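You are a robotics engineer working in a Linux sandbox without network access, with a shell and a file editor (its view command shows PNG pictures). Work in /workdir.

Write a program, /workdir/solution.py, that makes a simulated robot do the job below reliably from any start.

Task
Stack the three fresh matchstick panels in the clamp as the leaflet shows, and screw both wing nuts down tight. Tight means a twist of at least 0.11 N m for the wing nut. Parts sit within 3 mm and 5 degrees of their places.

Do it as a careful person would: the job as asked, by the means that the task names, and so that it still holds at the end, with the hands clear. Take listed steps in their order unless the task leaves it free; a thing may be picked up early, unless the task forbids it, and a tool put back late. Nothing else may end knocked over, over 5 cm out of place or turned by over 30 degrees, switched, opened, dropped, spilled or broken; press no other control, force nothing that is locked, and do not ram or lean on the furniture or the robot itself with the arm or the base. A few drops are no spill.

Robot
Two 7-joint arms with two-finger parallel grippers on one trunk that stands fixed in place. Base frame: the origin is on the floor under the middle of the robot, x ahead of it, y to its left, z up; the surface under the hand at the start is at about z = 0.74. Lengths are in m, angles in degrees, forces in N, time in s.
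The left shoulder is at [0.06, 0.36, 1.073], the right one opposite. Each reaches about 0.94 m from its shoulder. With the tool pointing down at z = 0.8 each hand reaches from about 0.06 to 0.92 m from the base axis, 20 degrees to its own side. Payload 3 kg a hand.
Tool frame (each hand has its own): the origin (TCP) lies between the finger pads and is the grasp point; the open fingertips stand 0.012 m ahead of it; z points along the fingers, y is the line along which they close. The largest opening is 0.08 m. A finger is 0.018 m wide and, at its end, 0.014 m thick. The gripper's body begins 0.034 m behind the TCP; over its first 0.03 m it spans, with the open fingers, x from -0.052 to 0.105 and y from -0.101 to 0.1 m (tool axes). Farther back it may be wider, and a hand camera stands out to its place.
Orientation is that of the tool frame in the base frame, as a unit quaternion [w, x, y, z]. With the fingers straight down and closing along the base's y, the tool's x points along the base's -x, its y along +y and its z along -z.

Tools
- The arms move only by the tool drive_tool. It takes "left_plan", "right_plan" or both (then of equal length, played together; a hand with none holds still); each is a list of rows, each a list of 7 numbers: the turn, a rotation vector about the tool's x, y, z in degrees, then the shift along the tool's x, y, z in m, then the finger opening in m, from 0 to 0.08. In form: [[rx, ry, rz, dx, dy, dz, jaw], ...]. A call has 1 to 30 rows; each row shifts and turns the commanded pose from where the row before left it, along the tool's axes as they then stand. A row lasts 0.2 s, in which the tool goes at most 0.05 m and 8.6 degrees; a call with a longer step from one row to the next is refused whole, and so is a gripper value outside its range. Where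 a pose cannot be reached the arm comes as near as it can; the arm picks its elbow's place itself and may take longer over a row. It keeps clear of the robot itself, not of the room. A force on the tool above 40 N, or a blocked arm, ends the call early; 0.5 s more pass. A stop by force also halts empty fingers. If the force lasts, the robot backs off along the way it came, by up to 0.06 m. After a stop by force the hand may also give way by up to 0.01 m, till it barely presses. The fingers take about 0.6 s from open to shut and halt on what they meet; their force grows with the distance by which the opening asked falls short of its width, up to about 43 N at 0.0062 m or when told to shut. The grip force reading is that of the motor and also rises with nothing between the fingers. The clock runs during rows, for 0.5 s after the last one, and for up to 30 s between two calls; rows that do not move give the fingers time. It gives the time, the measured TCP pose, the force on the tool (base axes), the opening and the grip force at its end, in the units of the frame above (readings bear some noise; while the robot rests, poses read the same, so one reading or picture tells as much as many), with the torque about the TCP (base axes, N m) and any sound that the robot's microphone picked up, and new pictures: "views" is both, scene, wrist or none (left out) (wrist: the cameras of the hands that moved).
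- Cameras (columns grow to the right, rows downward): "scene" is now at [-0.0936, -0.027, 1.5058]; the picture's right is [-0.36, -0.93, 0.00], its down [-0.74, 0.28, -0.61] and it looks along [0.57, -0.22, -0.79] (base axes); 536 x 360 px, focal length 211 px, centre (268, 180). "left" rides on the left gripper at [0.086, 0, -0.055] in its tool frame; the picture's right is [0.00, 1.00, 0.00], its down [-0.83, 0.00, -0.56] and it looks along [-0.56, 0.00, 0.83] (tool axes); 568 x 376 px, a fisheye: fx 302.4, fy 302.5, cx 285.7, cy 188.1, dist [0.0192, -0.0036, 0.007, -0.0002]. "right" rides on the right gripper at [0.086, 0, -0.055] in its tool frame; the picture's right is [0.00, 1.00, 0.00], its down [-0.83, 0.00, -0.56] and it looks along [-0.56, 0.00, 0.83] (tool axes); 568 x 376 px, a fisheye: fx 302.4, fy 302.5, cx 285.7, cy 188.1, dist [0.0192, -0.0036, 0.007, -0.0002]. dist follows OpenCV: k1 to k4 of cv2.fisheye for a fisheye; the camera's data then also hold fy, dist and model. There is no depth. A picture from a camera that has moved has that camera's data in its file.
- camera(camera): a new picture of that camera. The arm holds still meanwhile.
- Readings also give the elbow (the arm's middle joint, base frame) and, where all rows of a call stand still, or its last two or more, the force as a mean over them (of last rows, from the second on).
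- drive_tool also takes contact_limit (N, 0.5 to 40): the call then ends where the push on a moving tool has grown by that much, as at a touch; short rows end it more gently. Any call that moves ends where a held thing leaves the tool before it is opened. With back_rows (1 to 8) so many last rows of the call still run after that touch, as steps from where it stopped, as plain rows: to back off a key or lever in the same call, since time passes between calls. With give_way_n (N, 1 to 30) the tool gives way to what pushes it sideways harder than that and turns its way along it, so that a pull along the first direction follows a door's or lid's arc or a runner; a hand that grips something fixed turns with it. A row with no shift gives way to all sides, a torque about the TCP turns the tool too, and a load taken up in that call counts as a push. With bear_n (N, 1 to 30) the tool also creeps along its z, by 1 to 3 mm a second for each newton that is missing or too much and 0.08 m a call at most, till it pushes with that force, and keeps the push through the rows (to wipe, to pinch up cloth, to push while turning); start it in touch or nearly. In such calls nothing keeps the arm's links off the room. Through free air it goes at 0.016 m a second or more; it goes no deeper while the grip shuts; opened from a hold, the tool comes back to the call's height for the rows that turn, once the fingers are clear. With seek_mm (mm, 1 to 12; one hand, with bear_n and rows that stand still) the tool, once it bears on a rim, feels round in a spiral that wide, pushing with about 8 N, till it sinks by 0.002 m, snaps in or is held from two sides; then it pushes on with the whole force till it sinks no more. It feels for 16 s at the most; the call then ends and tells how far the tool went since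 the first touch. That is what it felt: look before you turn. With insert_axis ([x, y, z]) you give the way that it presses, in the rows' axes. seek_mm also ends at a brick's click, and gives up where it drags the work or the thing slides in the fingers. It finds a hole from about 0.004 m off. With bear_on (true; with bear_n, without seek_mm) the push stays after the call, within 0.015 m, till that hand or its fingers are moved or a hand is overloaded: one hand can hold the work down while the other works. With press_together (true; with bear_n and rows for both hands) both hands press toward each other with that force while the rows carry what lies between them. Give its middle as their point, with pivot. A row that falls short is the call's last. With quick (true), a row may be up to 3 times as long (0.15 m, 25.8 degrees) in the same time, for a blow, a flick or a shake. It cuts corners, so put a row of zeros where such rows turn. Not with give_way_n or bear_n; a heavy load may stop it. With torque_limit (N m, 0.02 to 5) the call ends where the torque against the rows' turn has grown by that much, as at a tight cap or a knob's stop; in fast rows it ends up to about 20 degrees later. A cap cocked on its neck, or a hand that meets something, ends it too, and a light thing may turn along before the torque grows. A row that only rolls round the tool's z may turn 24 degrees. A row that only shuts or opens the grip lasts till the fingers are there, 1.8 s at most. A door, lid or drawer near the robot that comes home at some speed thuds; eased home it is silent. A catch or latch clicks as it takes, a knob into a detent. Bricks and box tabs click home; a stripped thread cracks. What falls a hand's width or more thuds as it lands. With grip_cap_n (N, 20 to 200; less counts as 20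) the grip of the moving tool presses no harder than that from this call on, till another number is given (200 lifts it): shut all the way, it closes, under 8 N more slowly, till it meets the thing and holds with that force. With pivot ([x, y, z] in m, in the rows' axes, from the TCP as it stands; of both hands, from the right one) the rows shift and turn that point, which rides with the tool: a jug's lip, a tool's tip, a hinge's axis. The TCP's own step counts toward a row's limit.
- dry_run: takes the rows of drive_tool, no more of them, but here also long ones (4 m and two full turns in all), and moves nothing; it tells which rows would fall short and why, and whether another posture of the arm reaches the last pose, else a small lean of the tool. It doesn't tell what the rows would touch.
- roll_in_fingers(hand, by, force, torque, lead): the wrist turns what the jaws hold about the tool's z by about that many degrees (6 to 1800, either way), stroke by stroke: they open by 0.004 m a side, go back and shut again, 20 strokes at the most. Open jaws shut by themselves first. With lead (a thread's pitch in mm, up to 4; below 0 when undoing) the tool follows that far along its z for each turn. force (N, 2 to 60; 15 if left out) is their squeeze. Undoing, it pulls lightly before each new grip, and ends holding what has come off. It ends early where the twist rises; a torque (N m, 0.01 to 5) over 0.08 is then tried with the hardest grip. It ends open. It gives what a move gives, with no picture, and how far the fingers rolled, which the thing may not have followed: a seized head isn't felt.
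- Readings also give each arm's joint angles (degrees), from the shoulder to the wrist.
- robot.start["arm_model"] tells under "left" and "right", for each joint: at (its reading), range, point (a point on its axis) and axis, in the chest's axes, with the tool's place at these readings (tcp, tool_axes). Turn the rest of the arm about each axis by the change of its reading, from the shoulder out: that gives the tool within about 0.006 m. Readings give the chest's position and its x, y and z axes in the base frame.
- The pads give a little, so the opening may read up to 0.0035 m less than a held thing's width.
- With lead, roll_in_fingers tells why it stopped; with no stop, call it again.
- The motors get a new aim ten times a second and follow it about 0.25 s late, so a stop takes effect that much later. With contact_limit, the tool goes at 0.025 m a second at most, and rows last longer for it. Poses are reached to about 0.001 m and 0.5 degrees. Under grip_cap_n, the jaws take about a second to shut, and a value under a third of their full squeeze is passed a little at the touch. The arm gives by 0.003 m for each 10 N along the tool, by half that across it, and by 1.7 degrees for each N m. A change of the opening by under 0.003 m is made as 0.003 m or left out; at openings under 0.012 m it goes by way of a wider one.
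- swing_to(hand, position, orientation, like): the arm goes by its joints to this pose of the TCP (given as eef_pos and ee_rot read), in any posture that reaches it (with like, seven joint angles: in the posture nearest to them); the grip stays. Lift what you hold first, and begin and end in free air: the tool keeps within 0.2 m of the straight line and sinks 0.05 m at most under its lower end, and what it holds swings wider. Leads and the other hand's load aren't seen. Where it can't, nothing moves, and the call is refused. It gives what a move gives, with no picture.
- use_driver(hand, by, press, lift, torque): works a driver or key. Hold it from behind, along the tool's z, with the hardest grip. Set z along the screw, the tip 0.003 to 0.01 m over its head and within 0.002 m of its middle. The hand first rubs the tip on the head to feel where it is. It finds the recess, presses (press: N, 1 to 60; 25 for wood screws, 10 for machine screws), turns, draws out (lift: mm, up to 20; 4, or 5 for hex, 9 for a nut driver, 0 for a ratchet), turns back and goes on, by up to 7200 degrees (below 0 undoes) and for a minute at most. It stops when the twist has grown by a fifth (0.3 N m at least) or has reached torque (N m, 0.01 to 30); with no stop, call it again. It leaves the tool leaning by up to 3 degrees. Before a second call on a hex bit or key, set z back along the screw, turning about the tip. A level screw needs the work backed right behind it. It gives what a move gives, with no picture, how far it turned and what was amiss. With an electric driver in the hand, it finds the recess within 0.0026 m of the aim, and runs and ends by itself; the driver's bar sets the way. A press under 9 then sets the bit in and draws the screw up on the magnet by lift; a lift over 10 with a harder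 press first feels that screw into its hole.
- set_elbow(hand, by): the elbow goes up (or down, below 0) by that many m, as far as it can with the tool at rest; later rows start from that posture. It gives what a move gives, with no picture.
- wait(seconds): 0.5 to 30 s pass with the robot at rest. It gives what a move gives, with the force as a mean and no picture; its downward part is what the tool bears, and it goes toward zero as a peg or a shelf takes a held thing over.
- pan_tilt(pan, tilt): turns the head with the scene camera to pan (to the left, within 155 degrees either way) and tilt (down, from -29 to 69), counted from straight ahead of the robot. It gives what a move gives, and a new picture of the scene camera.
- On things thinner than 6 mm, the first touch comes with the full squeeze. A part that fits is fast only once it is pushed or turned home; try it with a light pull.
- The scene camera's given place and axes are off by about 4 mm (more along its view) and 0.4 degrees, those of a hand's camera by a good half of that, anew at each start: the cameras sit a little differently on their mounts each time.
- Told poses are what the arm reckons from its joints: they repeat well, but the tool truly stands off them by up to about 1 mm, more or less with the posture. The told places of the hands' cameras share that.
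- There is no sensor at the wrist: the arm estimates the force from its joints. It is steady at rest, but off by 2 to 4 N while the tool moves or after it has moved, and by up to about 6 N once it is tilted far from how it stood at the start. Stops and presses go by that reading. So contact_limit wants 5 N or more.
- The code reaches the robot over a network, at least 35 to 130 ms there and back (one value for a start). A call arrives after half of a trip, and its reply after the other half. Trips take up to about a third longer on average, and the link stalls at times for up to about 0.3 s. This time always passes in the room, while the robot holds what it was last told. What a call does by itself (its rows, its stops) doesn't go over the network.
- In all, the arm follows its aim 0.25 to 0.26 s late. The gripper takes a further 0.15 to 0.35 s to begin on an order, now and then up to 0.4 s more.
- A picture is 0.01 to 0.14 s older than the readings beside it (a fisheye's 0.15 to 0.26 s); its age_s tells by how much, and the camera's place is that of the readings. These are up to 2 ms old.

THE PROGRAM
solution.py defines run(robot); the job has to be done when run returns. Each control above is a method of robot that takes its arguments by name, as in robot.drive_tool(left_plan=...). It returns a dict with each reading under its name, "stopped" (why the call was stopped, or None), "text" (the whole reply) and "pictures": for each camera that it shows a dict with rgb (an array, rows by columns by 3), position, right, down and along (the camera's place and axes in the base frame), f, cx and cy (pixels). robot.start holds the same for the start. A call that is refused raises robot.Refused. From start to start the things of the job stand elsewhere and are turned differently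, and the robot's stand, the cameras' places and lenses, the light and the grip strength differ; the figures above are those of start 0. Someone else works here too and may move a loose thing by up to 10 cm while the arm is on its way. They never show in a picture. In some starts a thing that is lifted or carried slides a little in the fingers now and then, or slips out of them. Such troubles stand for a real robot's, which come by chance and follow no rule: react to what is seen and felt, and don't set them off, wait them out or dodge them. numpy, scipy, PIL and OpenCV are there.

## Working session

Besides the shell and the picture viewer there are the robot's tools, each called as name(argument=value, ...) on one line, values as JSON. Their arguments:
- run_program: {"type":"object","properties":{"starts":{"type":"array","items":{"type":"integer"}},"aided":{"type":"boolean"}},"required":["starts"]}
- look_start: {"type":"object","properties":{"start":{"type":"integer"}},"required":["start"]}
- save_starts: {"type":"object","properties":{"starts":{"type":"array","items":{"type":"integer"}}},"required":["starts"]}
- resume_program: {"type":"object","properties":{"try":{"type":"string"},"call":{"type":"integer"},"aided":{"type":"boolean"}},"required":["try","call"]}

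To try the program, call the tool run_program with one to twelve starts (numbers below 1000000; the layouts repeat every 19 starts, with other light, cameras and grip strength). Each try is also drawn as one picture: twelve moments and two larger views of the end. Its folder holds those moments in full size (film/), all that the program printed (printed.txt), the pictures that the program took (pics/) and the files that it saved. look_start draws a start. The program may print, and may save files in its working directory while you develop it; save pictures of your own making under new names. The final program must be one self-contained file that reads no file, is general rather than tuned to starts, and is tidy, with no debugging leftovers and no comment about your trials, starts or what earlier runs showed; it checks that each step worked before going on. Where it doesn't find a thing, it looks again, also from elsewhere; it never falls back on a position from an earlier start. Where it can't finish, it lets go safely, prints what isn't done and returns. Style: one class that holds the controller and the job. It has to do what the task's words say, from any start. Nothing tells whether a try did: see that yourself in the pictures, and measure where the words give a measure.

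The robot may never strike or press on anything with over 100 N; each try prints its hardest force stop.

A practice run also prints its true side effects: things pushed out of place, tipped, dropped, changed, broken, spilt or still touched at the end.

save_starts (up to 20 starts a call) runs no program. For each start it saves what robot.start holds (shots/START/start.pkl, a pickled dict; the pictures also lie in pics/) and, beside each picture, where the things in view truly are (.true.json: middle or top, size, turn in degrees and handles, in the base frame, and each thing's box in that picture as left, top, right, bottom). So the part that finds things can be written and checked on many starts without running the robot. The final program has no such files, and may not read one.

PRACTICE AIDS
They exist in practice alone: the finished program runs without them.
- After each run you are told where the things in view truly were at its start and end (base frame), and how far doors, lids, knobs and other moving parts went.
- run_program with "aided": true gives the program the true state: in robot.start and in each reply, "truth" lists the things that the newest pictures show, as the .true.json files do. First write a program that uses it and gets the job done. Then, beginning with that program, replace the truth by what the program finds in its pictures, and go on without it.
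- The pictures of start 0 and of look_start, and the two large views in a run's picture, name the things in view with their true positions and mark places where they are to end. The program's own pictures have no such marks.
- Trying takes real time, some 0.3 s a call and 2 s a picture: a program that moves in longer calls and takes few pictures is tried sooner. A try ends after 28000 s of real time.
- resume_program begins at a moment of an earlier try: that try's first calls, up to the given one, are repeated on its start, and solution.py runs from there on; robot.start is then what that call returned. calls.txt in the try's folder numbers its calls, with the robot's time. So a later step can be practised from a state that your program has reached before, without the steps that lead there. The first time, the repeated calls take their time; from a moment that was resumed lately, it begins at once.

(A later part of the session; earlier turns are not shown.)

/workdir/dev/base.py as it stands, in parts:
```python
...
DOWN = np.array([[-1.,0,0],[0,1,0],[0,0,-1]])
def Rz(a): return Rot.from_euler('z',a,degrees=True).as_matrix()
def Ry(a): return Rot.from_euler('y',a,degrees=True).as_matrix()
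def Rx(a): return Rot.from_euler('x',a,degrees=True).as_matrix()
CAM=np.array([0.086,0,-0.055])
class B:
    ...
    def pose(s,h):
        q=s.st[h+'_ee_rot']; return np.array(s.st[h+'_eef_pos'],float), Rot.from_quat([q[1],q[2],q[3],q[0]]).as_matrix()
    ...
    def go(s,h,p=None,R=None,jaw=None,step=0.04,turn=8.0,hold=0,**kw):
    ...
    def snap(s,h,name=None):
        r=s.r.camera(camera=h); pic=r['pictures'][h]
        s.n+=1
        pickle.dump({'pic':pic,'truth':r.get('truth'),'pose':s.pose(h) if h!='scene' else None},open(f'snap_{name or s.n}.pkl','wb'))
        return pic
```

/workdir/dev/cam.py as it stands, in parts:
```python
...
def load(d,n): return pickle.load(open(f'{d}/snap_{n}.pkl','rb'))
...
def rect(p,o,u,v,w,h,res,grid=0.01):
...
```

View /workdir/dev/a.png

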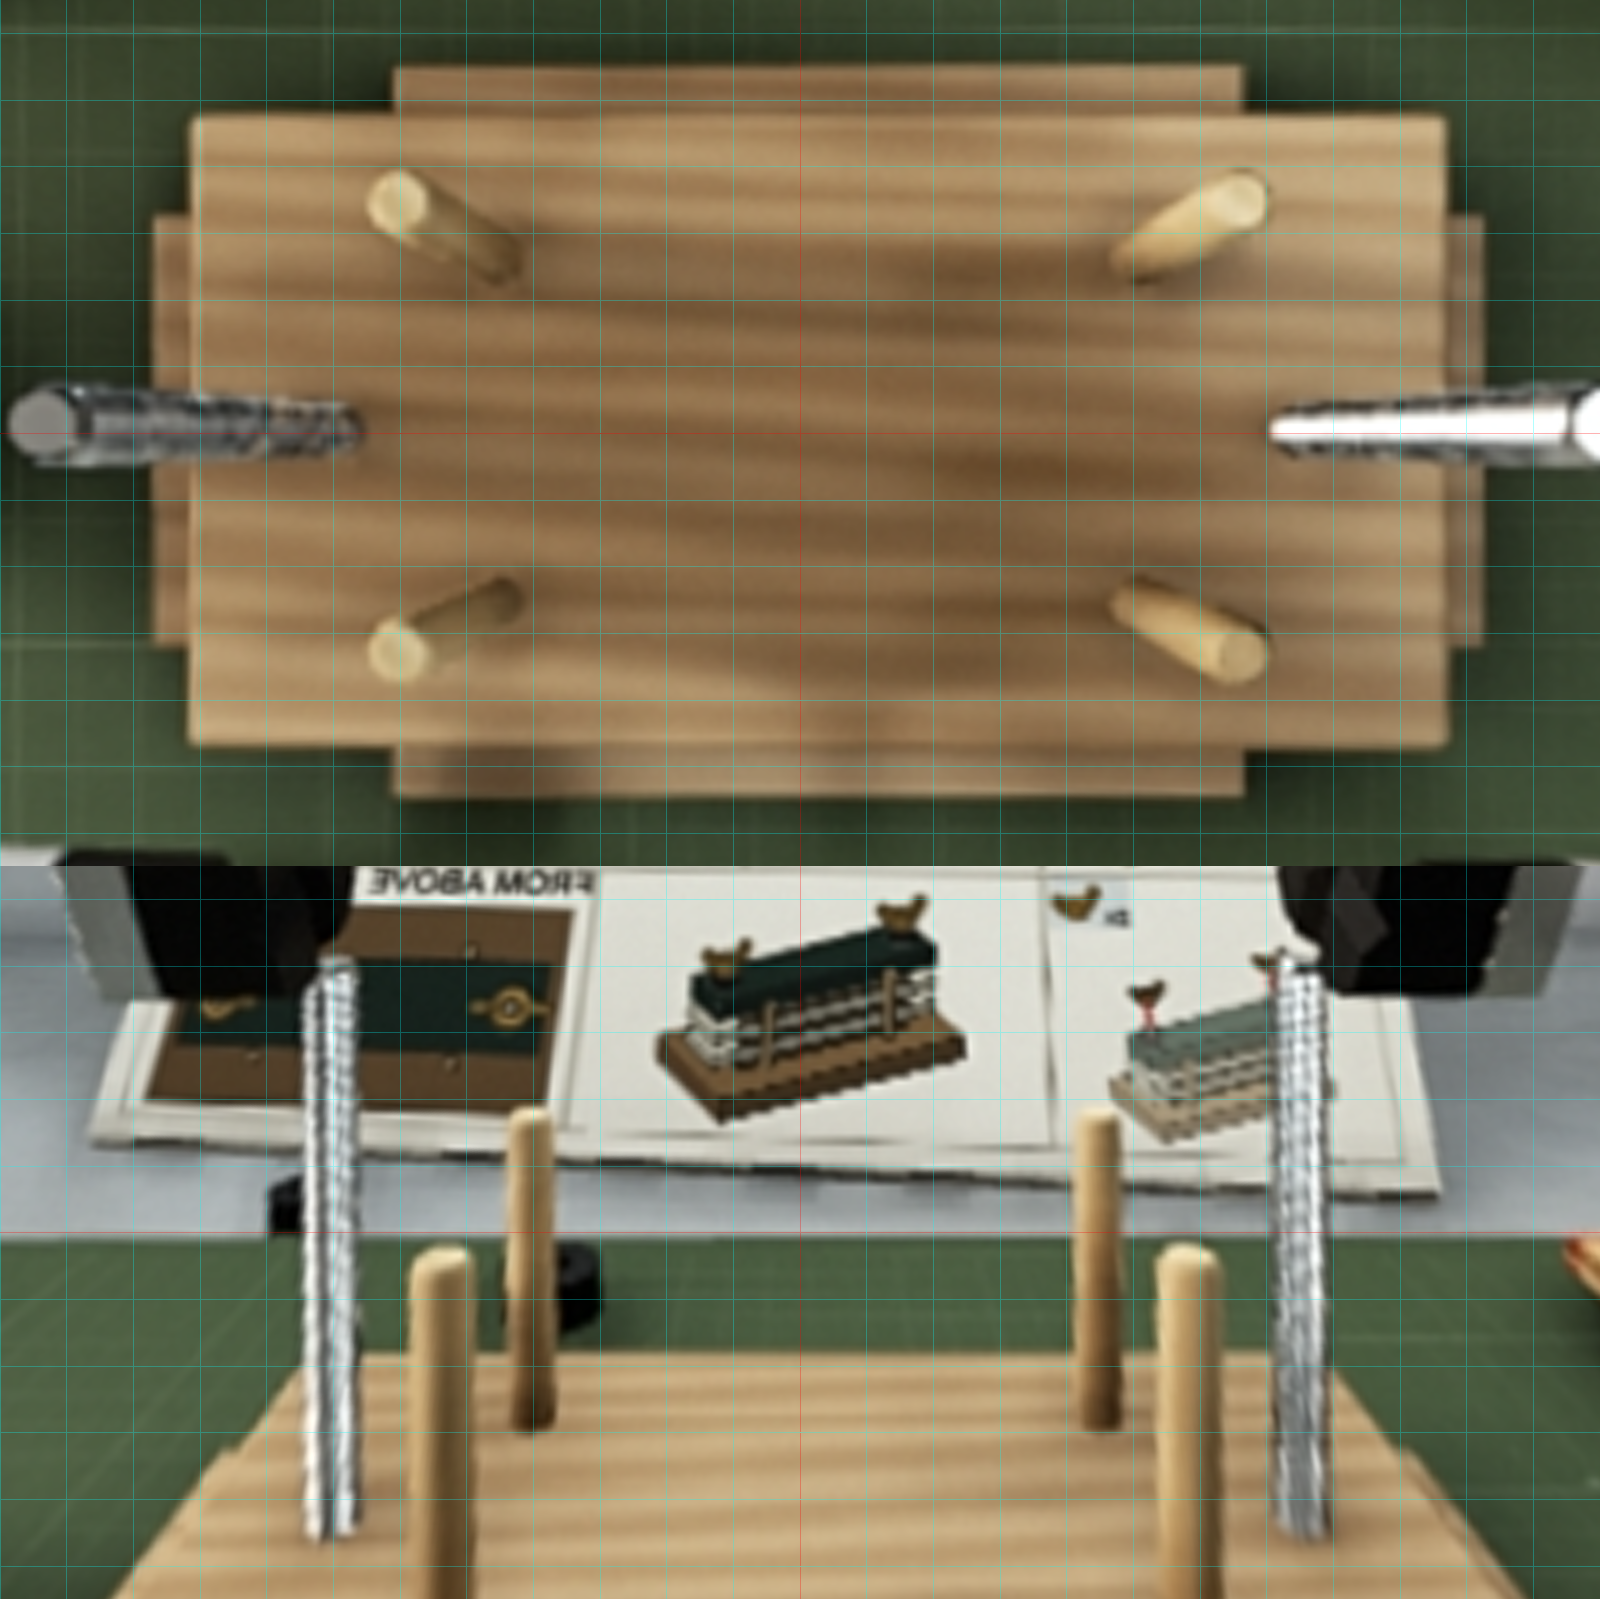

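View /workdir/dev/b.png

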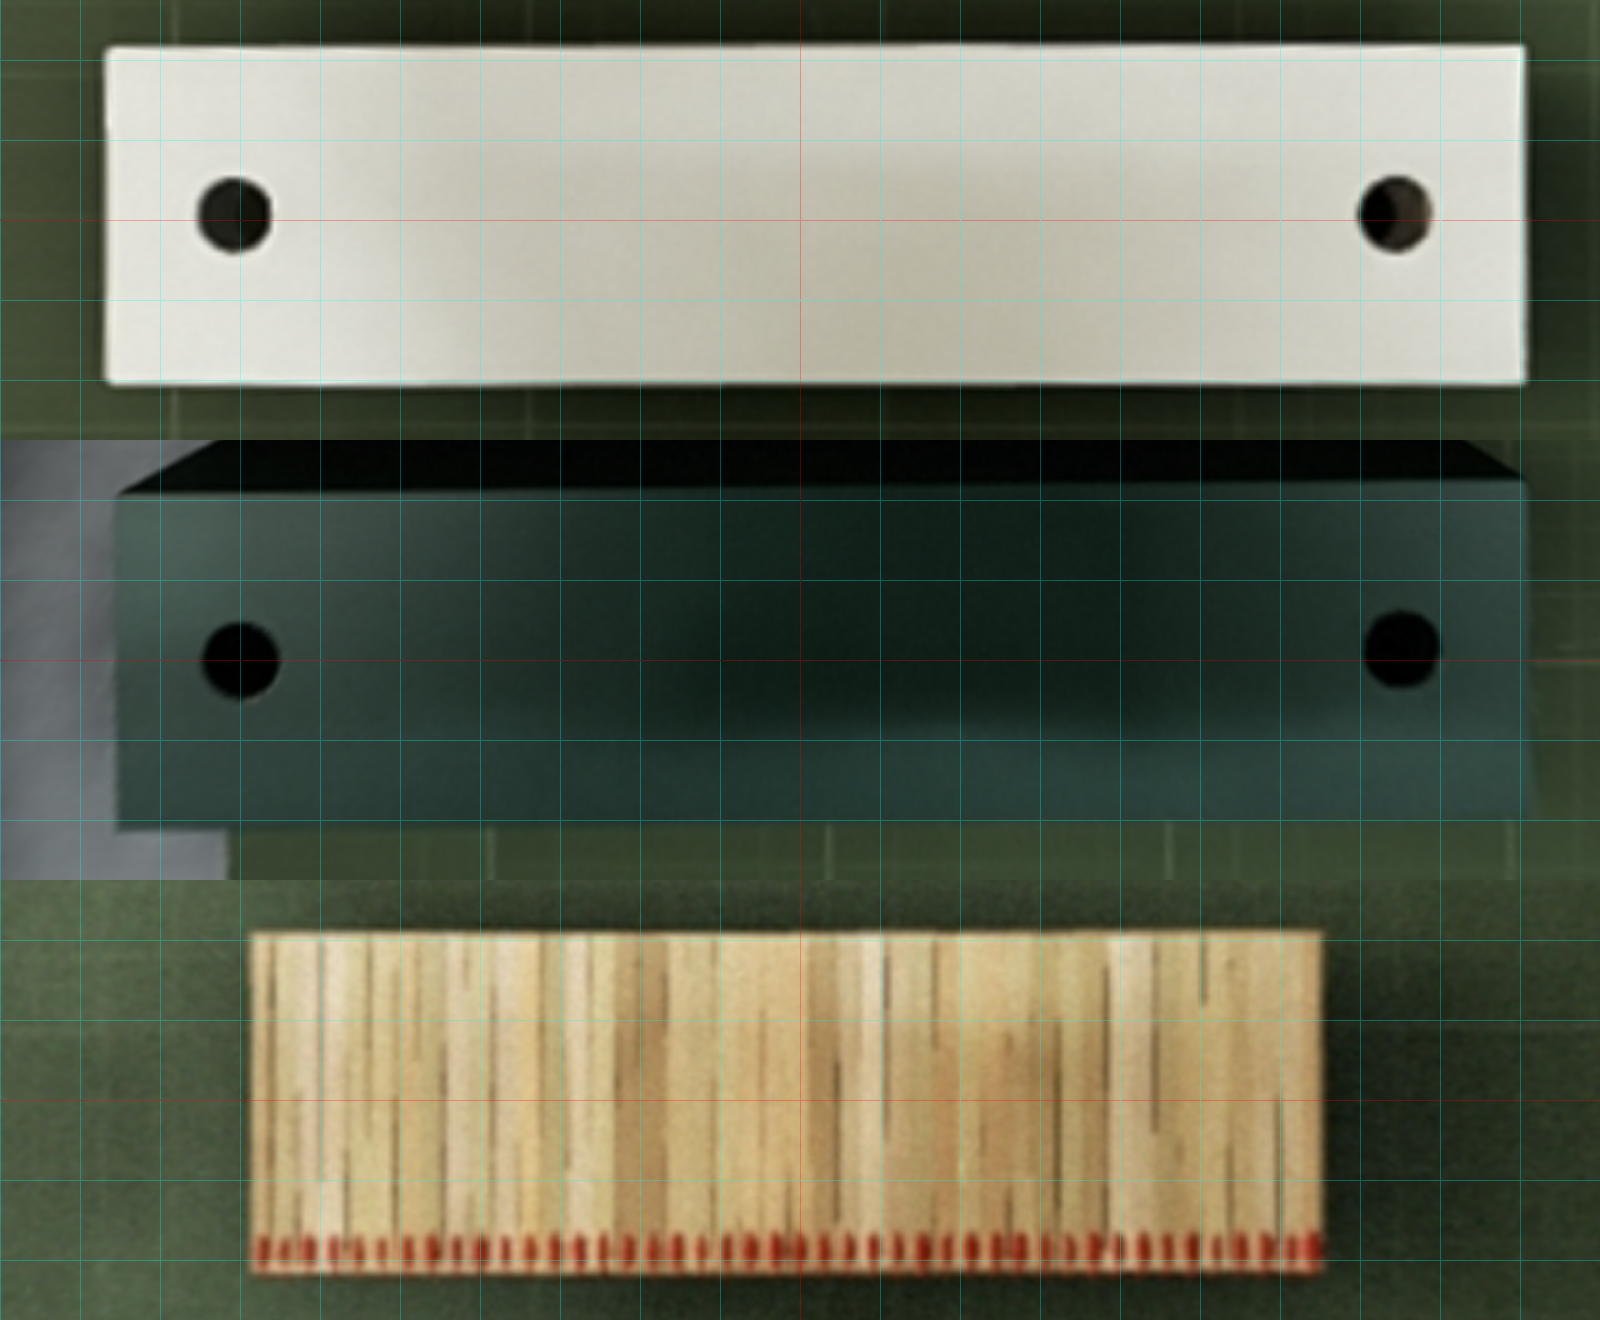

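```bash
cd /workdir; cat > dev/e3.py <<'E'
def run(robot):
    b=B(robot)
    h='left'
    R=Rz(-90)@Ry(-56)@DOWN
    def cam(p,R): return np.array(p)-R@CAM
    b.go('right',[0.5,-0.15,1.0],DOWN,jaw=0.042,hold=3)
    b.go(h,cam([0.47,0.16,1.04],R),R); b.snap(h,'h1')
    b.go(h,cam([0.47,0.16,1.00],R),R); b.snap(h,'h2')
    b.go('right',[0.5,-0.15,1.0],Rz(-90)@DOWN); b.snap(h,'h3')
    b.go(h,cam([0.5,0.10,1.00],R),R); b.snap(h,'h4')
    b.go('right',[0.5,-0.15,1.0],Rz(0)@DOWN)
    b.go('right',[0.5,-0.15,1.0],Rz(90)@DOWN); b.snap(h,'h5')
    b.go('right',[0.5,-0.15,1.0],Rz(0)@DOWN)
    b.go('right',[0.5,-0.08,1.02],Rx(80)@DOWN); b.snap(h,'h6')
    print(b.st['text'])
    b.go('right',[0.5,-0.06,1.0],Rx(40)@DOWN,jaw=0.06); b.snap(h,'h7')
E
cat dev/base.py dev/e3.py > solution.py
```

```text
(no output)
```

run_program(starts=[0])

```text
start 0: the program ran to its end; ended at 24 s after 17 calls; force stops 0; side effects: none; picture: runs/005_start0/film.png
truly, at the start (base frame, m): fresh panel middle [0.614, 0.065, 0.766], turned -90.0 degrees; caul middle [0.534, -0.41, 0.767], turned -90.0 degrees; fresh panel middle [0.524, 0.065, 0.766], turned -90.0 degrees; caul middle [0.444, -0.41, 0.767], turned -90.0 degrees; fresh panel middle [0.434, 0.065, 0.766], turned -90.0 degrees; clamp beam middle [0.609, -0.5, 0.761], turned -89.0 degrees; collar middle [0.636, -0.229, 0.757], turned 120.0 degrees; collar middle [0.706, -0.312, 0.745], turned 169.0 degrees; wing nut middle [0.345, -0.172, 0.748], turned 90.0 degrees; wing nut middle [0.378, -0.234, 0.762], turned 47.0 degrees; clamp bed middle [0.539, -0.17, 0.803], turned -90.0 degrees; clamp kit board middle [0.524, -0.17, 0.751], turned -90.0 degrees; clamp kit leaflet middle [0.834, -0.187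, 0.873], turned -84.0 degrees
truly, at the end (base frame, m): fresh panel middle [0.614, 0.065, 0.766], turned -90.0 degrees; caul middle [0.534, -0.41, 0.767], turned -90.0 degrees; fresh panel middle [0.524, 0.065, 0.766], turned -90.0 degrees; caul middle [0.444, -0.41, 0.767], turned -90.0 degrees; fresh panel middle [0.434, 0.065, 0.766], turned -90.0 degrees; clamp beam middle [0.609, -0.5, 0.761], turned -89.0 degrees; collar middle [0.636, -0.229, 0.757], turned 120.0 degrees; collar middle [0.706, -0.312, 0.745], turned 169.0 degrees; wing nut middle [0.345, -0.172, 0.748], turned 90.0 degrees; wing nut middle [0.378, -0.234, 0.762], turned 47.0 degrees; clamp bed middle [0.539, -0.17, 0.803], turned -90.0 degrees; clamp kit board middle [0.524, -0.17, 0.751], turned -90.0 degrees; clamp kit leaflet middle [0.834, -0.187, 0.873], turned -84.0 degrees
go right [ 0.5  -0.15  1.  ] err [-0.4  0.2  0.3] 0.11 F [1.2, -2.4, 3.0] w 0.042 0.1 t 2.0
go left [0.47   0.0663 1.0805] err [ 0.3 -0.2  1.2] 0.13 F [2.5, 2.3, -1.1] w 0.08 0.0 t 5.2
go left [0.47   0.0663 1.0405] err [-0.5  0.2 -0.2] 0.21 F [0.0, 0.7, -0.6] w 0.08 0.1 t 6.2
go right [ 0.5  -0.15  1.  ] err [ 0.6 -0.2 -0.3] 0.47 F [1.7, -0.8, 2.3] w 0.042 0.0 t 9.3
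go left [0.5    0.0063 1.0405] err [-0.6  0.4  0.3] 0.03 F [0.1, 3.7, 0.2] w 0.08 0.0 t 10.4
go right [ 0.5  -0.15  1.  ] err [ 0.1 -0.7  0.1] 0.28 F [0.2, -1.0, 1.4] w 0.042 0.1 t 13.4
go right [ 0.5  -0.15  1.  ] err [0.2 0.1 0.3] 0.2 F [-0.1, -1.2, 1.2] w 0.042 0.0 t 16.4
go right [ 0.5  -0.15  1.  ] err [0.2 0.2 0.1] 0.2 F [-0.2, -1.6, 1.2] w 0.042 0.1 t 19.5
go right [ 0.5  -0.08  1.02] err [1.  0.3 0.3] 0.48 F [-0.2, -2.5, 5.6] w 0.042 0.1 t 22.3
clock: 22.3
left_eef_pos: [0.4998, 0.0062, 1.0408]
left_ee_rot: [0.333, 0.625, 0.624, -0.331]
left_wrist_force: [1.9, 2.0, -0.6]
left_torque: [-0.15, -0.43, -0.19]
left_gripper_width: 0.08
left_finger_force: 0.1
left_joint angles: [38.0, -0.8, -8.3, 133.2, 79.2, 47.0, -119.1]
left_elbow: [0.128, 0.3221, 1.3901]
right_eef_pos: [0.501, -0.0797, 1.0203]
right_ee_rot: [-0.004, 0.001, 0.765, 0.643]
right_wrist_force: [-0.2, -2.5, 5.6]
right_torque: [-0.48, -0.51, 0.44]
right_gripper_width: 0.042
right_finger_force: 0.1
right_joint angles: [11.6, 3.7, 1.2, 139.6, 94.0, 74.5, -52.3]
right_elbow: [0.16, -0.338, 1.383]
right joints allow a turn about the tool's z of: [170.0, -150.0]
chest position: [-0.0002, -0.0001, 1.073]
chest axes: [[1.0, 0.0, 0.0001], [0.0, 1.0, 0.0], [-0.0001, 0.0, 1.0]]
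head pan, tilt: [-20.9, 52.6]
go right [ 0.5  -0.06  1.  ] err [-0.1 -0.3  0. ] 0.28 F [-1.5, -3.3, 2.0] w 0.06 0.1 t 24.2
```

```bash
cd /workdir; python3 - <<'E'
import sys; sys.path.insert(0,'dev')
from cam import *
d='runs/005_start0'
a=rect(load(d,'h2')['pic'],[0.5,-0.15,1.06],[-1,0,0],[0,0,-1],0.28,0.2,0.00035)
b=rect(load(d,'h3')['pic'],[0.5,-0.15,1.06],[-1,0,0],[0,0,-1],0.28,0.2,0.00035)
c=rect(load(d,'h5')['pic'],[0.5,-0.15,1.06],[-1,0,0],[0,0,-1],0.28,0.2,0.00035)
e=rect(load(d,'h6')['pic'],[0.5,-0.13,1.02],[-1,0,0],[0,0,-1],0.28,0.2,0.00035)
cv2.imwrite('dev/a.png',np.vstack([np.hstack([a,b]),np.hstack([c,e])]))
E
```

```text
(no output)
```

View /workdir/dev/a.png

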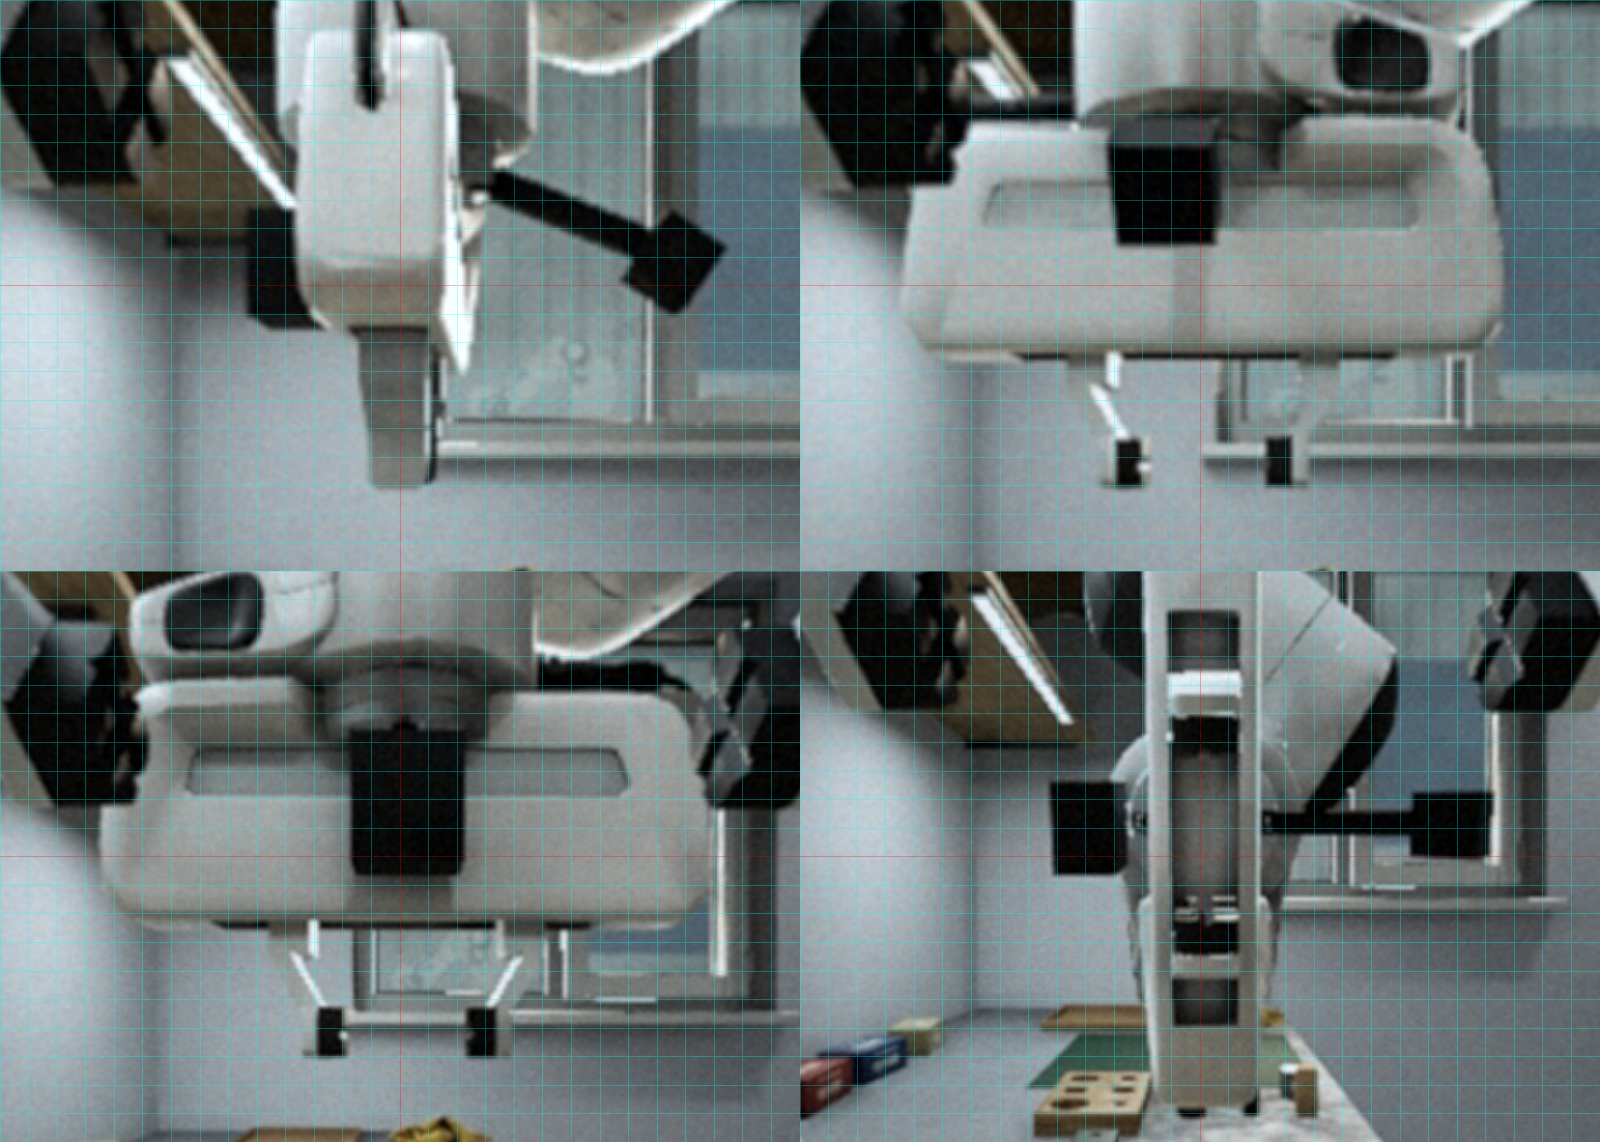

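```bash
cd /workdir; cat > dev/e4.py <<'E'
def run(robot):
    b=B(robot)
    h='right'
    R=Rz(-90)@DOWN; p=np.array([0.539,-0.17,0.92])
    b.go('left',[0.5,0.35,1.05])
    b.go(h,p,R)
    def show(t):
        p1,R1=b.pose(h); print(t,np.round((p1-p)*1000,1),np.round(np.degrees(Rot.from_matrix(R1@R.T).as_rotvec()),2),b.st[h+'_wrist_force'],b.st[h+'_torque'],b.st['clock'])
    for i in range(3):
        b.st=robot.drive_tool(right_plan=[[0,0,0,0,0,0,0.08]]); show('zero')
    b.st=robot.wait(seconds=1); show('wait')
    for i in range(5):
        b.st=robot.drive_tool(right_plan=[[0,0,0,0.0003,0,0,0.08]]); show('+.3x')
    for i in range(5):
        b.st=robot.drive_tool(right_plan=[[0,0,0,-0.0003,0,0,0.08]]); show('-.3x')
    for i in range(4):
        b.st=robot.drive_tool(right_plan=[[0,0,0.2,0,0,0,0.08]]); show('+.2deg')
    for i in range(4):
        b.st=robot.drive_tool(right_plan=[[0,0,0,0,0,0.005,0.08]]); show('+5z')
    for k in range(3):
        b.go(h,p+[0.05,0.03,0.05],R)
        for i in range(4):
            b.go(h,p,R); show('corr')
    for i in range(3):
        b.st=robot.drive_tool(right_plan=[[0,0,0,0,0,0.003,0.08]]*3,contact_limit=5); show('cl')
    print(b.st['text'])
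    print(b.st.keys())
    b.go(h,p,R)
    for i in range(3):
        b.st=robot.drive_tool(right_plan=[[0,0,22.5,0,0,0,0.08]]*8); show('roll+')
        b.st=robot.drive_tool(right_plan=[[0,0,-22.5,0,0,0,0.08]]*8); show('roll-')
    print(b.st['text'])
    r=robot.dry_run(right_plan=[[0,0,0,0,0,0.5,0.08]]); print(r)
    r=robot.dry_run(right_plan=[[0,0,0,0,0,0.05,0.08]]); print(r)
    r=robot.dry_run(right_plan=[[0,0,-170,0,0,0.0,0.08]]); print(r)
E
cat dev/base.py dev/e4.py > solution.py
```

```text
(no output)
```

run_program(starts=[0], aided=true)

```text
start 0: the program ran to its end; ended at 57 s after 52 calls; force stops 0; side effects: none; picture: runs/006_start0/film.png
truly, at the start (base frame, m): fresh panel middle [0.614, 0.065, 0.766], turned -90.0 degrees; caul middle [0.534, -0.41, 0.767], turned -90.0 degrees; fresh panel middle [0.524, 0.065, 0.766], turned -90.0 degrees; caul middle [0.444, -0.41, 0.767], turned -90.0 degrees; fresh panel middle [0.434, 0.065, 0.766], turned -90.0 degrees; clamp beam middle [0.609, -0.5, 0.761], turned -89.0 degrees; collar middle [0.636, -0.229, 0.757], turned 120.0 degrees; collar middle [0.706, -0.312, 0.745], turned 169.0 degrees; wing nut middle [0.345, -0.172, 0.748], turned 90.0 degrees; wing nut middle [0.378, -0.234, 0.762], turned 47.0 degrees; clamp bed middle [0.539, -0.17, 0.803], turned -90.0 degrees; clamp kit board middle [0.524, -0.17, 0.751], turned -90.0 degrees; clamp kit leaflet middle [0.834, -0.187, 0.873], turned -84.0 degrees
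truly, at the end (base frame, m): fresh panel middle [0.614, 0.065, 0.766], turned -90.0 degrees; caul middle [0.534, -0.41, 0.767], turned -90.0 degrees; fresh panel middle [0.524, 0.065, 0.766], turned -90.0 degrees; caul middle [0.444, -0.41, 0.767], turned -90.0 degrees; fresh panel middle [0.434, 0.065, 0.766], turned -90.0 degrees; clamp beam middle [0.609, -0.5, 0.761], turned -89.0 degrees; collar middle [0.636, -0.229, 0.757], turned 120.0 degrees; collar middle [0.706, -0.312, 0.745], turned 169.0 degrees; wing nut middle [0.345, -0.172, 0.748], turned 90.0 degrees; wing nut middle [0.378, -0.234, 0.762], turned 47.0 degrees; clamp bed middle [0.539, -0.17, 0.803], turned -90.0 degrees; clamp kit board middle [0.524, -0.17, 0.751], turned -90.0 degrees; clamp kit leaflet middle [0.834, -0.187, 0.873], turned -84.0 degrees
0.234, 0.762], 'size': [0.04, 0.018, 0.021], 'yaw': 47.0, 'tilt': 0, 'foot_top_z': [0.752, 0.773]}, {'name': 'clamp bed', 'centre': [0.539, -0.17, 0.803], 'size': [0.19, 0.096, 0.102], 'yaw': -90.0, 'tilt': 0, 'foot_top_z': [0.752, 0.854]}, {'name': 'clamp kit board', 'centre': [0.524, -0.17, 0.751], 'size': [0.84, 0.3, 0.022], 'yaw': -90.0, 'tilt': 0, 'foot_top_z': [0.74, 0.762]}, {'name': 'clamp kit leaflet', 'centre': [0.834, -0.187, 0.873], 'size': [0.42, 0.193, 0.265], 'yaw': -84.0, 'tilt': 0, 'foot_top_z': [0.74, 1.005]}], 'pictures': {}}
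{'stopped': None, 'text': 'every row is in reach', 'every row is in reach': '', 'truth': [{'name': 'fresh panel', 'centre': [0.614, 0.065, 0.766], 'size': [0.133, 0.042, 0.008], 'yaw': -90.0, 'tilt': 0, 'foot_top_z': [0.762, 0.769]}, {'name': 'caul', 'centre': [0.534, -0.41, 0.767], 'size': [0.176, 0.042, 0.01], 'yaw': -90.0, 'tilt': 0, 'foot_top_z': [0.762, 0.772]}, {'name': 'fresh panel', 'centre': [0.524, 0.065, 0.766], 'size': [0.133, 0.042, 0.008], 'yaw': -90.0, 'tilt': 0, 'foot_top_z': [0.762, 0.769]}, {'name': 'caul', 'centre': [0.444, -0.41, 0.767], 'size': [0.176, 0.042, 0.01], 'yaw': -90.0, 'tilt': 0, 'foot_top_z': [0.762, 0.772]}, {'name': 'fresh panel', 'centre': [0.434, 0.065, 0.766], 'size': [0.133, 0.042, 0.008], 'yaw': -90.0, 'tilt': 0, 'foot_top_z': [0.762, 0.769]}, {'name': 'clamp beam', 'centre': [0.609, -0.5, 0.761], 'size': [0.176, 0.042, 0.018], 'yaw': -89.0, 'tilt': 0, 'foot_top_z': [0.752, 0.77]}, {'name': 'collar', 'centre': [0.636, -0.229, 0.757], 'size': [0.022, 0.022, 0.011], 'yaw': 120.0, 'tilt': 0, 'foot_top_z': [0.752, 0.763]}, {'name': 'collar', 'centre': [0.706, -0.312, 0.745], 'size': [0.022, 0.022, 0.011], 'yaw': 169.0, 'tilt': 180, 'foot_top_z': [0.74, 0.751]}, {'name': 'wing nut', 'centre': [0.345, -0.172, 0.748], 'size': [0.04, 0.018, 0.021], 'yaw': 90.0, 'tilt': 125, 'foot_top_z': [0.734, 0.761]}, {'name': 'wing nut', 'centre': [0.378, -0.234, 0.762], 'size': [0.04, 0.018, 0.021], 'yaw': 47.0, 'tilt': 0, 'foot_top_z': [0.752, 0.773]}, {'name': 'clamp bed', 'centre': [0.539, -0.17, 0.803], 'size': [0.19, 0.096, 0.102], 'yaw': -90.0, 'tilt': 0, 'foot_top_z': [0.752, 0.854]}, {'name': 'clamp kit board', 'centre': [0.524, -0.17, 0.751], 'size': [0.84, 0.3, 0.022], 'yaw': -90.0, 'tilt': 0, 'foot_top_z': [0.74, 0.762]}, {'name': 'clamp kit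 leaflet', 'centre': [0.834, -0.187, 0.873], 'size': [0.42, 0.193, 0.265], 'yaw': -84.0, 'tilt': 0, 'foot_top_z': [0.74, 1.005]}], 'pictures': {}}
```

```bash
cd /workdir; cut -c1-420 runs/006_start0/printed.txt | grep -v '^go right' | grep -v '^left'
```

```text
go left [0.5  0.35 1.05] err [-0.5  0.2 -0.3] 0.26 F [-0.1, -0.9, 1.3] w 0.08 0.0 t 1.8
zero [-0.5 -0.2  0.9] [-0.16 -0.16  0.08] [-1.1, 0.1, 1.1] [-0.08, -0.06, -0.1] 5.5
zero [-0.5 -0.2  0.9] [-0.16 -0.16  0.08] [-1.1, 0.1, 1.2] [-0.08, -0.06, -0.1] 6.3
zero [-0.5 -0.2  0.9] [-0.16 -0.16  0.08] [-1.0, 0.2, 1.2] [-0.08, -0.05, -0.1] 7.1
wait [-0.5 -0.2  0.9] [-0.16 -0.16  0.08] [-1.1, 0.1, 1.2] [-0.08, -0.05, -0.1] 8.7
+.3x [-0.5 -0.3  0.9] [-0.16 -0.16  0.08] [-0.9, 0.2, 1.1] [-0.09, -0.04, -0.1] 9.5
+.3x [0.2 0.6 0.6] [-0.16 -0.16  0.08] [-1.8, 1.1, 1.5] [-0.2, -0.19, -0.1] 10.3
+.3x [0.2 0.6 0.6] [-0.16 -0.16  0.08] [-1.7, 0.9, 1.6] [-0.18, -0.18, -0.1] 11.1
+.3x [0.2 0.6 0.6] [-0.16 -0.16  0.08] [-1.6, 0.9, 1.5] [-0.18, -0.18, -0.09] 11.8
+.3x [0.7 1.7 1.1] [-0.16 -0.16  0.08] [-0.8, -1.5, 2.1] [0.03, -0.04, -0.06] 12.6
-.3x [0.6 1.6 1. ] [-0.16 -0.16  0.08] [-0.9, -1.5, 1.9] [0.02, -0.05, -0.06] 13.4
-.3x [-0.1  0.5  0.8] [-0.16 -0.16  0.08] [-1.5, -2.3, -0.9] [0.13, -0.1, -0.05] 14.2
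-.3x [0.  0.6 0.8] [-0.16 -0.16  0.08] [-1.6, -2.2, -0.9] [0.12, -0.11, -0.06] 15.0
-.3x [0.  0.6 0.8] [-0.16 -0.16  0.08] [-1.7, -2.4, -1.1] [0.14, -0.12, -0.05] 15.8
-.3x [-0.5 -0.2  0.8] [-0.16 -0.16  0.08] [0.8, 0.1, 0.9] [-0.07, 0.17, -0.01] 16.6
+.2deg [-0.5 -0.2  1. ] [-0.24 -0.24 -0.32] [0.0, -0.8, 1.6] [0.02, 0.1, -0.05] 17.3
+.2deg [-0.5 -0.2  1. ] [-0.24 -0.24 -0.32] [0.0, -0.6, 1.7] [0.0, 0.1, -0.05] 18.1
+.2deg [-0.5 -0.2  1. ] [-0.24 -0.24 -0.32] [0.0, -0.8, 1.5] [0.01, 0.1, -0.05] 18.9
+.2deg [-0.5 -0.2  1. ] [-0.16 -0.16 -0.89] [-0.4, -1.2, 0.5] [0.06, 0.11, -0.04] 19.7
+5z [-0.3 -0.1 -4.2] [-0.16 -0.16 -0.89] [0.4, -1.3, 2.1] [0.11, 0.06, -0.1] 20.5
+5z [-0.3 -0.1 -9.5] [-0.16 -0.16 -0.81] [0.6, -1.0, 3.0] [0.1, 0.08, -0.01] 21.3
+5z [ -0.2  -0.3 -13.9] [-0.16 -0.16 -0.97] [-1.8, -2.5, 2.0] [0.17, -0.08, -0.09] 22.1
+5z [  0.   -0.1 -19.3] [-0.16 -0.16 -0.97] [1.2, -1.2, 1.5] [0.11, 0.2, 0.01] 22.8
corr [-0.5 -0.8 -0.4] [ 0.32 -0.49  0.08] [1.2, -1.7, 1.1] [0.11, 0.24, -0.06] 25.0
corr [ 0.1  0.2 -0.1] [-0.08  0.24  0.16] [1.5, -1.4, 2.1] [0.04, 0.2, -0.07] 25.8
corr [ 0.1  0.1 -0.1] [-0.08  0.24  0.16] [1.3, -1.4, 2.2] [0.04, 0.19, -0.07] 26.6
corr [-0.2  0.2 -0.1] [-0.24 -0.08 -0.4 ] [1.3, -0.6, 3.8] [-0.03, 0.18, -0.03] 27.4
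corr [ 0.2  0.  -0.1] [-0.    0.16  0.16] [1.5, -1.6, 2.7] [0.13, 0.19, -0.01] 29.3
corr [ 0.4  0.3 -0.1] [-0.24 -0.08 -0.16] [0.1, -2.1, 2.5] [0.06, 0.11, -0.08] 30.2
corr [-0.1  0.2 -0.3] [ 0.32 -0.16 -0.16] [0.8, -0.7, 2.0] [-0.09, 0.13, -0.13] 31.0
corr [0.2 0.3 0. ] [-0.16 -0.    0.32] [0.6, -2.1, 0.0] [0.07, 0.11, -0.03] 31.8
corr [ 0.3 -0.3 -0.8] [ 0.32 -0.32 -0.32] [1.6, -1.7, 2.2] [0.1, 0.3, -0.07] 33.8
corr [0.  0.5 0.9] [-0.    0.32  0.32] [0.9, -0.5, 3.4] [-0.05, 0.11, -0.11] 34.5
corr [-0.7 -0.5 -0.4] [-0.08 -0.08  0.32] [2.0, -1.8, 4.0] [0.08, 0.24, -0.11] 35.3
corr [ 0.8  0.3 -0.2] [-0.08 -0.08 -0.16] [-0.5, 0.0, 1.2] [-0.08, -0.05, -0.08] 36.1
cl [ 1.   0.  -9.2] [-0.08 -0.08 -0.16] [2.5, -3.3, 3.3] [0.14, 0.23, 0.0] 37.8
cl [  1.    0.  -18.1] [-0.24 -0.08 -0.16] [0.1, -1.0, 2.0] [-0.08, 0.09, -0.07] 39.0
cl [  0.9   0.2 -27.7] [-0.08 -0.08 -0.16] [0.7, -1.9, 4.2] [0.12, 0.09, -0.04] 40.2
clock: 40.2
right_eef_pos: [0.5399, -0.1698, 0.8923]
right_ee_rot: [0.001, 0.708, 0.706, 0.0]
right_wrist_force: [0.7, -1.9, 4.2]
right_torque: [0.12, 0.09, -0.04]
right_gripper_width: 0.08
right_finger_force: 0.1
right_joint angles: [5.1, 11.5, 16.2, 134.1, -5.8, 35.0, 116.1]
right_elbow: [0.1979, -0.3249, 1.3669]
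right joints allow a turn about the tool's z of: [0.0, -360.0]
chest position: [-0.0001, -0.0001, 1.073]
chest axes: [[1.0, 0.0, 0.0], [0.0, 1.0, 0.0], [0.0, 0.0, 1.0]]
head pan, tilt: [-20.9, 52.6]
dict_keys(['stopped', 'text', 'clock', 'left_eef_pos', 'left_ee_rot', 'left_wrist_force', 'left_torque', 'left_gripper_width', 'left_finger_force', 'left_joint angles', 'left_elbow', 'right_eef_pos', 'right_ee_rot', 'right_wrist_force', 'right_torque', 'right_gripper_width', 'right_finger_force', 'right_joint angles', 'right_elbow', "right joints allow a turn about the tool's z of", 'chest position', 'chest axes', 'h
roll+ [-0.6 -2.   0.4] [  0.25   0.25 -55.7 ] [0.0, 1.1, 2.3] [-0.21, 0.1, -0.14] 45.3
roll- [-0.9 -2.   0.9] [  0.3   -0.3  124.66] [-0.4, -0.8, 2.9] [0.02, 0.1, 0.03] 47.5
roll+ [-0.6 -1.8  1. ] [  0.08   0.08 -55.7 ] [1.6, -0.9, 1.1] [0.03, 0.2, -0.08] 50.0
roll- [-0.2 -1.9  0.3] [  0.3   -0.3  124.55] [-0.1, -1.5, 1.3] [0.03, 0.05, 0.0] 52.2
roll+ [-0.9 -1.8  0.9] [  0.17   0.34 -55.56] [0.2, -2.2, 1.4] [0.13, 0.02, -0.08] 54.8
roll- [-0.4 -2.2  0. ] [  0.5   -0.5  124.69] [1.2, -0.1, 2.2] [-0.07, 0.14, -0.02] 57.0
clock: 57.0
right_eef_pos: [0.5386, -0.1722, 0.92]
right_ee_rot: [0.0, -0.298, 0.954, 0.005]
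right_wrist_force: [1.2, -0.1, 2.2]
right_torque: [-0.07, 0.14, -0.02]
right_gripper_width: 0.08
right_finger_force: 0.0
right_joint angles: [101.9, 68.2, -90.1, 127.9, 72.8, 77.3, -58.7]
right_elbow: [0.08, -0.0559, 1.1909]
right joints allow a turn about the tool's z of: [180.0, -180.0]
chest position: [-0.0001, -0.0001, 1.073]
chest axes: [[1.0, 0.0, -0.0001], [0.0, 1.0, 0.0], [0.0001, 0.0, 1.0]]
head pan, tilt: [-20.9, 52.6]
{'stopped': None, 'text': 'every row is in reach', 'every row is in reach': '', 'truth': [{'name': 'fresh panel', 'centre': [0.614, 0.065, 0.766], 'size': [0.133, 0.042, 0.008], 'yaw': -90.0, 'tilt': 0, 'foot_top_z': [0.762, 0.769]}, {'name': 'caul', 'centre': [0.534, -0.41, 0.767], 'size': [0.176, 0.042, 0.01], 'yaw': -90.0, 'tilt': 0, 'foot_top_z': [0.762, 0.772]}, {'name': 'fresh panel', 'centre': [0.524, 0.065, 0
{'stopped': None, 'text': 'every row is in reach', 'every row is in reach': '', 'truth': [{'name': 'fresh panel', 'centre': [0.614, 0.065, 0.766], 'size': [0.133, 0.042, 0.008], 'yaw': -90.0, 'tilt': 0, 'foot_top_z': [0.762, 0.769]}, {'name': 'caul', 'centre': [0.534, -0.41, 0.767], 'size': [0.176, 0.042, 0.01], 'yaw': -90.0, 'tilt': 0, 'foot_top_z': [0.762, 0.772]}, {'name': 'fresh panel', 'centre': [0.524, 0.065, 0
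{'stopped': None, 'text': 'every row is in reach', 'every row is in reach': '', 'truth': [{'name': 'fresh panel', 'centre': [0.614, 0.065, 0.766], 'size': [0.133, 0.042, 0.008], 'yaw': -90.0, 'tilt': 0, 'foot_top_z': [0.762, 0.769]}, {'name': 'caul', 'centre': [0.534, -0.41, 0.767], 'size': [0.176, 0.042, 0.01], 'yaw': -90.0, 'tilt': 0, 'foot_top_z': [0.762, 0.772]}, {'name': 'fresh panel', 'centre': [0.524, 0.065, 0
```

```bash
cd /workdir; cat > dev/base.py <<'E'
import numpy as np, cv2, pickle, time
from scipy.spatial.transform import Rotation as Rot
np.set_printoptions(suppress=True,linewidth=200)
DOWN = np.array([[-1.,0,0],[0,1,0],[0,0,-1]])
def Rz(a): return Rot.from_euler('z',a,degrees=True).as_matrix()
def Ry(a): return Rot.from_euler('y',a,degrees=True).as_matrix()
def Rx(a): return Rot.from_euler('x',a,degrees=True).as_matrix()
CAM=np.array([0.086,0,-0.055])
class B:
    def __init__(s,robot):
        s.r=robot; s.st=robot.start; s.jaw={h:float(s.st[h+'_gripper_width']) for h in('left','right')}; s.n=0
        s.aim={h:s.pose(h) for h in('left','right')}; s.quiet=False
    def pose(s,h):
        q=s.st[h+'_ee_rot']; return np.array(s.st[h+'_eef_pos'],float), Rot.from_quat([q[1],q[2],q[3],q[0]]).as_matrix()
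    def rows(s,h,p,R,jaw,step=0.04,turn=8.0):
        p0,R0=s.aim[h]
        rv=Rot.from_matrix(R0.T@R).as_rotvec()
        n=int(max(1,np.ceil(np.linalg.norm(p-p0)/step),np.ceil(np.degrees(np.linalg.norm(rv))/turn)))
        out=[];Rc=R0
        for i in range(n):
            out.append([*np.degrees(rv/n),*(Rc.T@(p-p0)/n),jaw]); Rc=Rc@Rot.from_rotvec(rv/n).as_matrix()
        return [[float(v) for v in r] for r in out]
    def go(s,h,p=None,R=None,jaw=None,step=0.04,turn=8.0,hold=0,tag='go',**kw):
        p0,R0=s.aim[h]; p=p0 if p is None else np.array(p,float); R=R0 if R is None else R
        if jaw is not None: s.jaw[h]=jaw
        rows=s.rows(h,p,R,s.jaw[h],step,turn)+[[0,0,0,0,0,0,s.jaw[h]]]*hold
        s.aim[h]=(p,R)
        while rows:
            s.st=s.r.drive_tool(**{h+'_plan':rows[:30]},**kw); rows=rows[30:]
            if s.st['stopped']: print('STOP',s.st['stopped']); s.aim[h]=s.pose(h); break
        if not s.quiet: s.show(h,tag,p,R)
        return s.st
    def show(s,h,tag,p=None,R=None):
        p1,R1=s.pose(h)
        if p is None: p,R=s.aim[h]
        print(tag,h[0],np.round(p1,4),'e',np.round((p1-p)*1000,1),np.round(np.degrees(Rot.from_matrix(R1@R.T).as_rotvec()),1),'F',s.st[h+'_wrist_force'],'T',s.st[h+'_torque'],'w',s.st[h+'_gripper_width'],s.st[h+'_finger_force'],'j7',s.st[h+'_joint angles'][6],'t',s.st['clock'],[l for l in s.st['text'].split('\n') if 'sound' in l or 'heard' in l] or '')
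    def settle(s,h,p,R,tol=0.0003,atol=0.25,n=6):
        q=s.quiet; s.quiet=True
        for i in range(n):
            p1,R1=s.pose(h); e=p-p1; a=Rot.from_matrix(R@R1.T).as_rotvec()
            if np.hypot(*e[:2])<tol and abs(np.degrees(a[2]))<atol and abs(e[2])<0.0008: break
            pa,Ra=s.aim[h]; s.go(h,pa+e*0.8,Rot.from_rotvec(a*0.8).as_matrix()@Ra)
            s.aim[h]=(pa+e*0.8,Rot.from_rotvec(a*0.8).as_matrix()@Ra)
        s.quiet=q; s.show(h,'settle%d'%i,p,R)
    def rel(s,h,d,**kw): return s.go(h,s.aim[h][0]+np.array(d),**kw)
    def snap(s,h,name=None):
        r=s.r.camera(camera=h); pic=r['pictures'][h]
        s.n+=1; s.truth=r.get('truth')
        pickle.dump({'pic':pic,'truth':r.get('truth'),'pose':s.pose(h) if h!='scene' else None},open(f'snap_{name or s.n}.pkl','wb'))
        return pic
    def tell(s,name):
        for t in s.st.get('truth') or []:
            if t['name']==name: print('   truth',name,t['centre'],t['yaw'],t['tilt'])
E
cat > dev/e5.py <<'E'
def run(robot):
    b=B(robot)
    bed=np.array([0.539,-0.17])
    YAW={'left':-90,'right':90}; PARK={'left':[0.5,0.25,1.0],'right':[0.5,-0.5,1.0]}
    for h in YAW: b.go(h,PARK[h],Rz(YAW[h])@DOWN)
    z=0.770
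    seq=[('left',[0.434,0.065,0.762],0.0075,-90),('right',[0.444,-0.41,0.762],0.010,-90),('left',[0.524,0.065,0.762],0.0075,-90),('right',[0.534,-0.41,0.762],0.010,-90),('left',[0.614,0.065,0.762],0.0075,-90),('right',[0.609,-0.5,0.752],0.018,-89.4)]
    for k,(h,c,t,yaw) in enumerate(seq):
        print('=====',k)
        R=Rz(YAW[h]+yaw+90)@DOWN; off=R[:,0]*0.012+[0,0,0.0135]
        g=np.array(c)+off
        b.go(h,g+[0,0,0.06],R,jaw=0.065); b.go(h,g,step=0.02); b.settle(h,g,R)
        b.go(h,jaw=0.0,grip_cap_n=25,tag='grip')
        b.snap(h,f'held{k}')
        b.go(h,[g[0],g[1],0.89])
        R=Rz(YAW[h])@DOWN; off=R[:,0]*0.012+[0,0,0.0135]
        top=np.array([*bed,0.858])+off
        b.go(h,top+[0,0,0.02],R); b.go(h,top); b.settle(h,top,R); b.snap(h,f'over{k}')
        goal=z+0.0135
        for zz in (top[2]-0.006,top[2]-0.012,top[2]-0.03,goal+0.02,goal+0.003,goal-0.002):
            if zz>b.pose(h)[0][2]: continue
            b.rel(h,[0,0,zz-b.pose(h)[0][2]],step=0.004,contact_limit=8,tag='down')
            if b.st['stopped']: break
        b.snap(h,f'down{k}')
        b.go(h,jaw=0.052,tag='open'); b.rel(h,[0,0,0.1]); b.snap(h,f'after{k}'); b.tell(['fresh panel','caul','clamp beam'][0 if k%2==0 else 1 if k<5 else 2])
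        b.go(h,PARK[h])
        z+=t
E
cat dev/base.py dev/e5.py > solution.py
```

```text
(no output)
```

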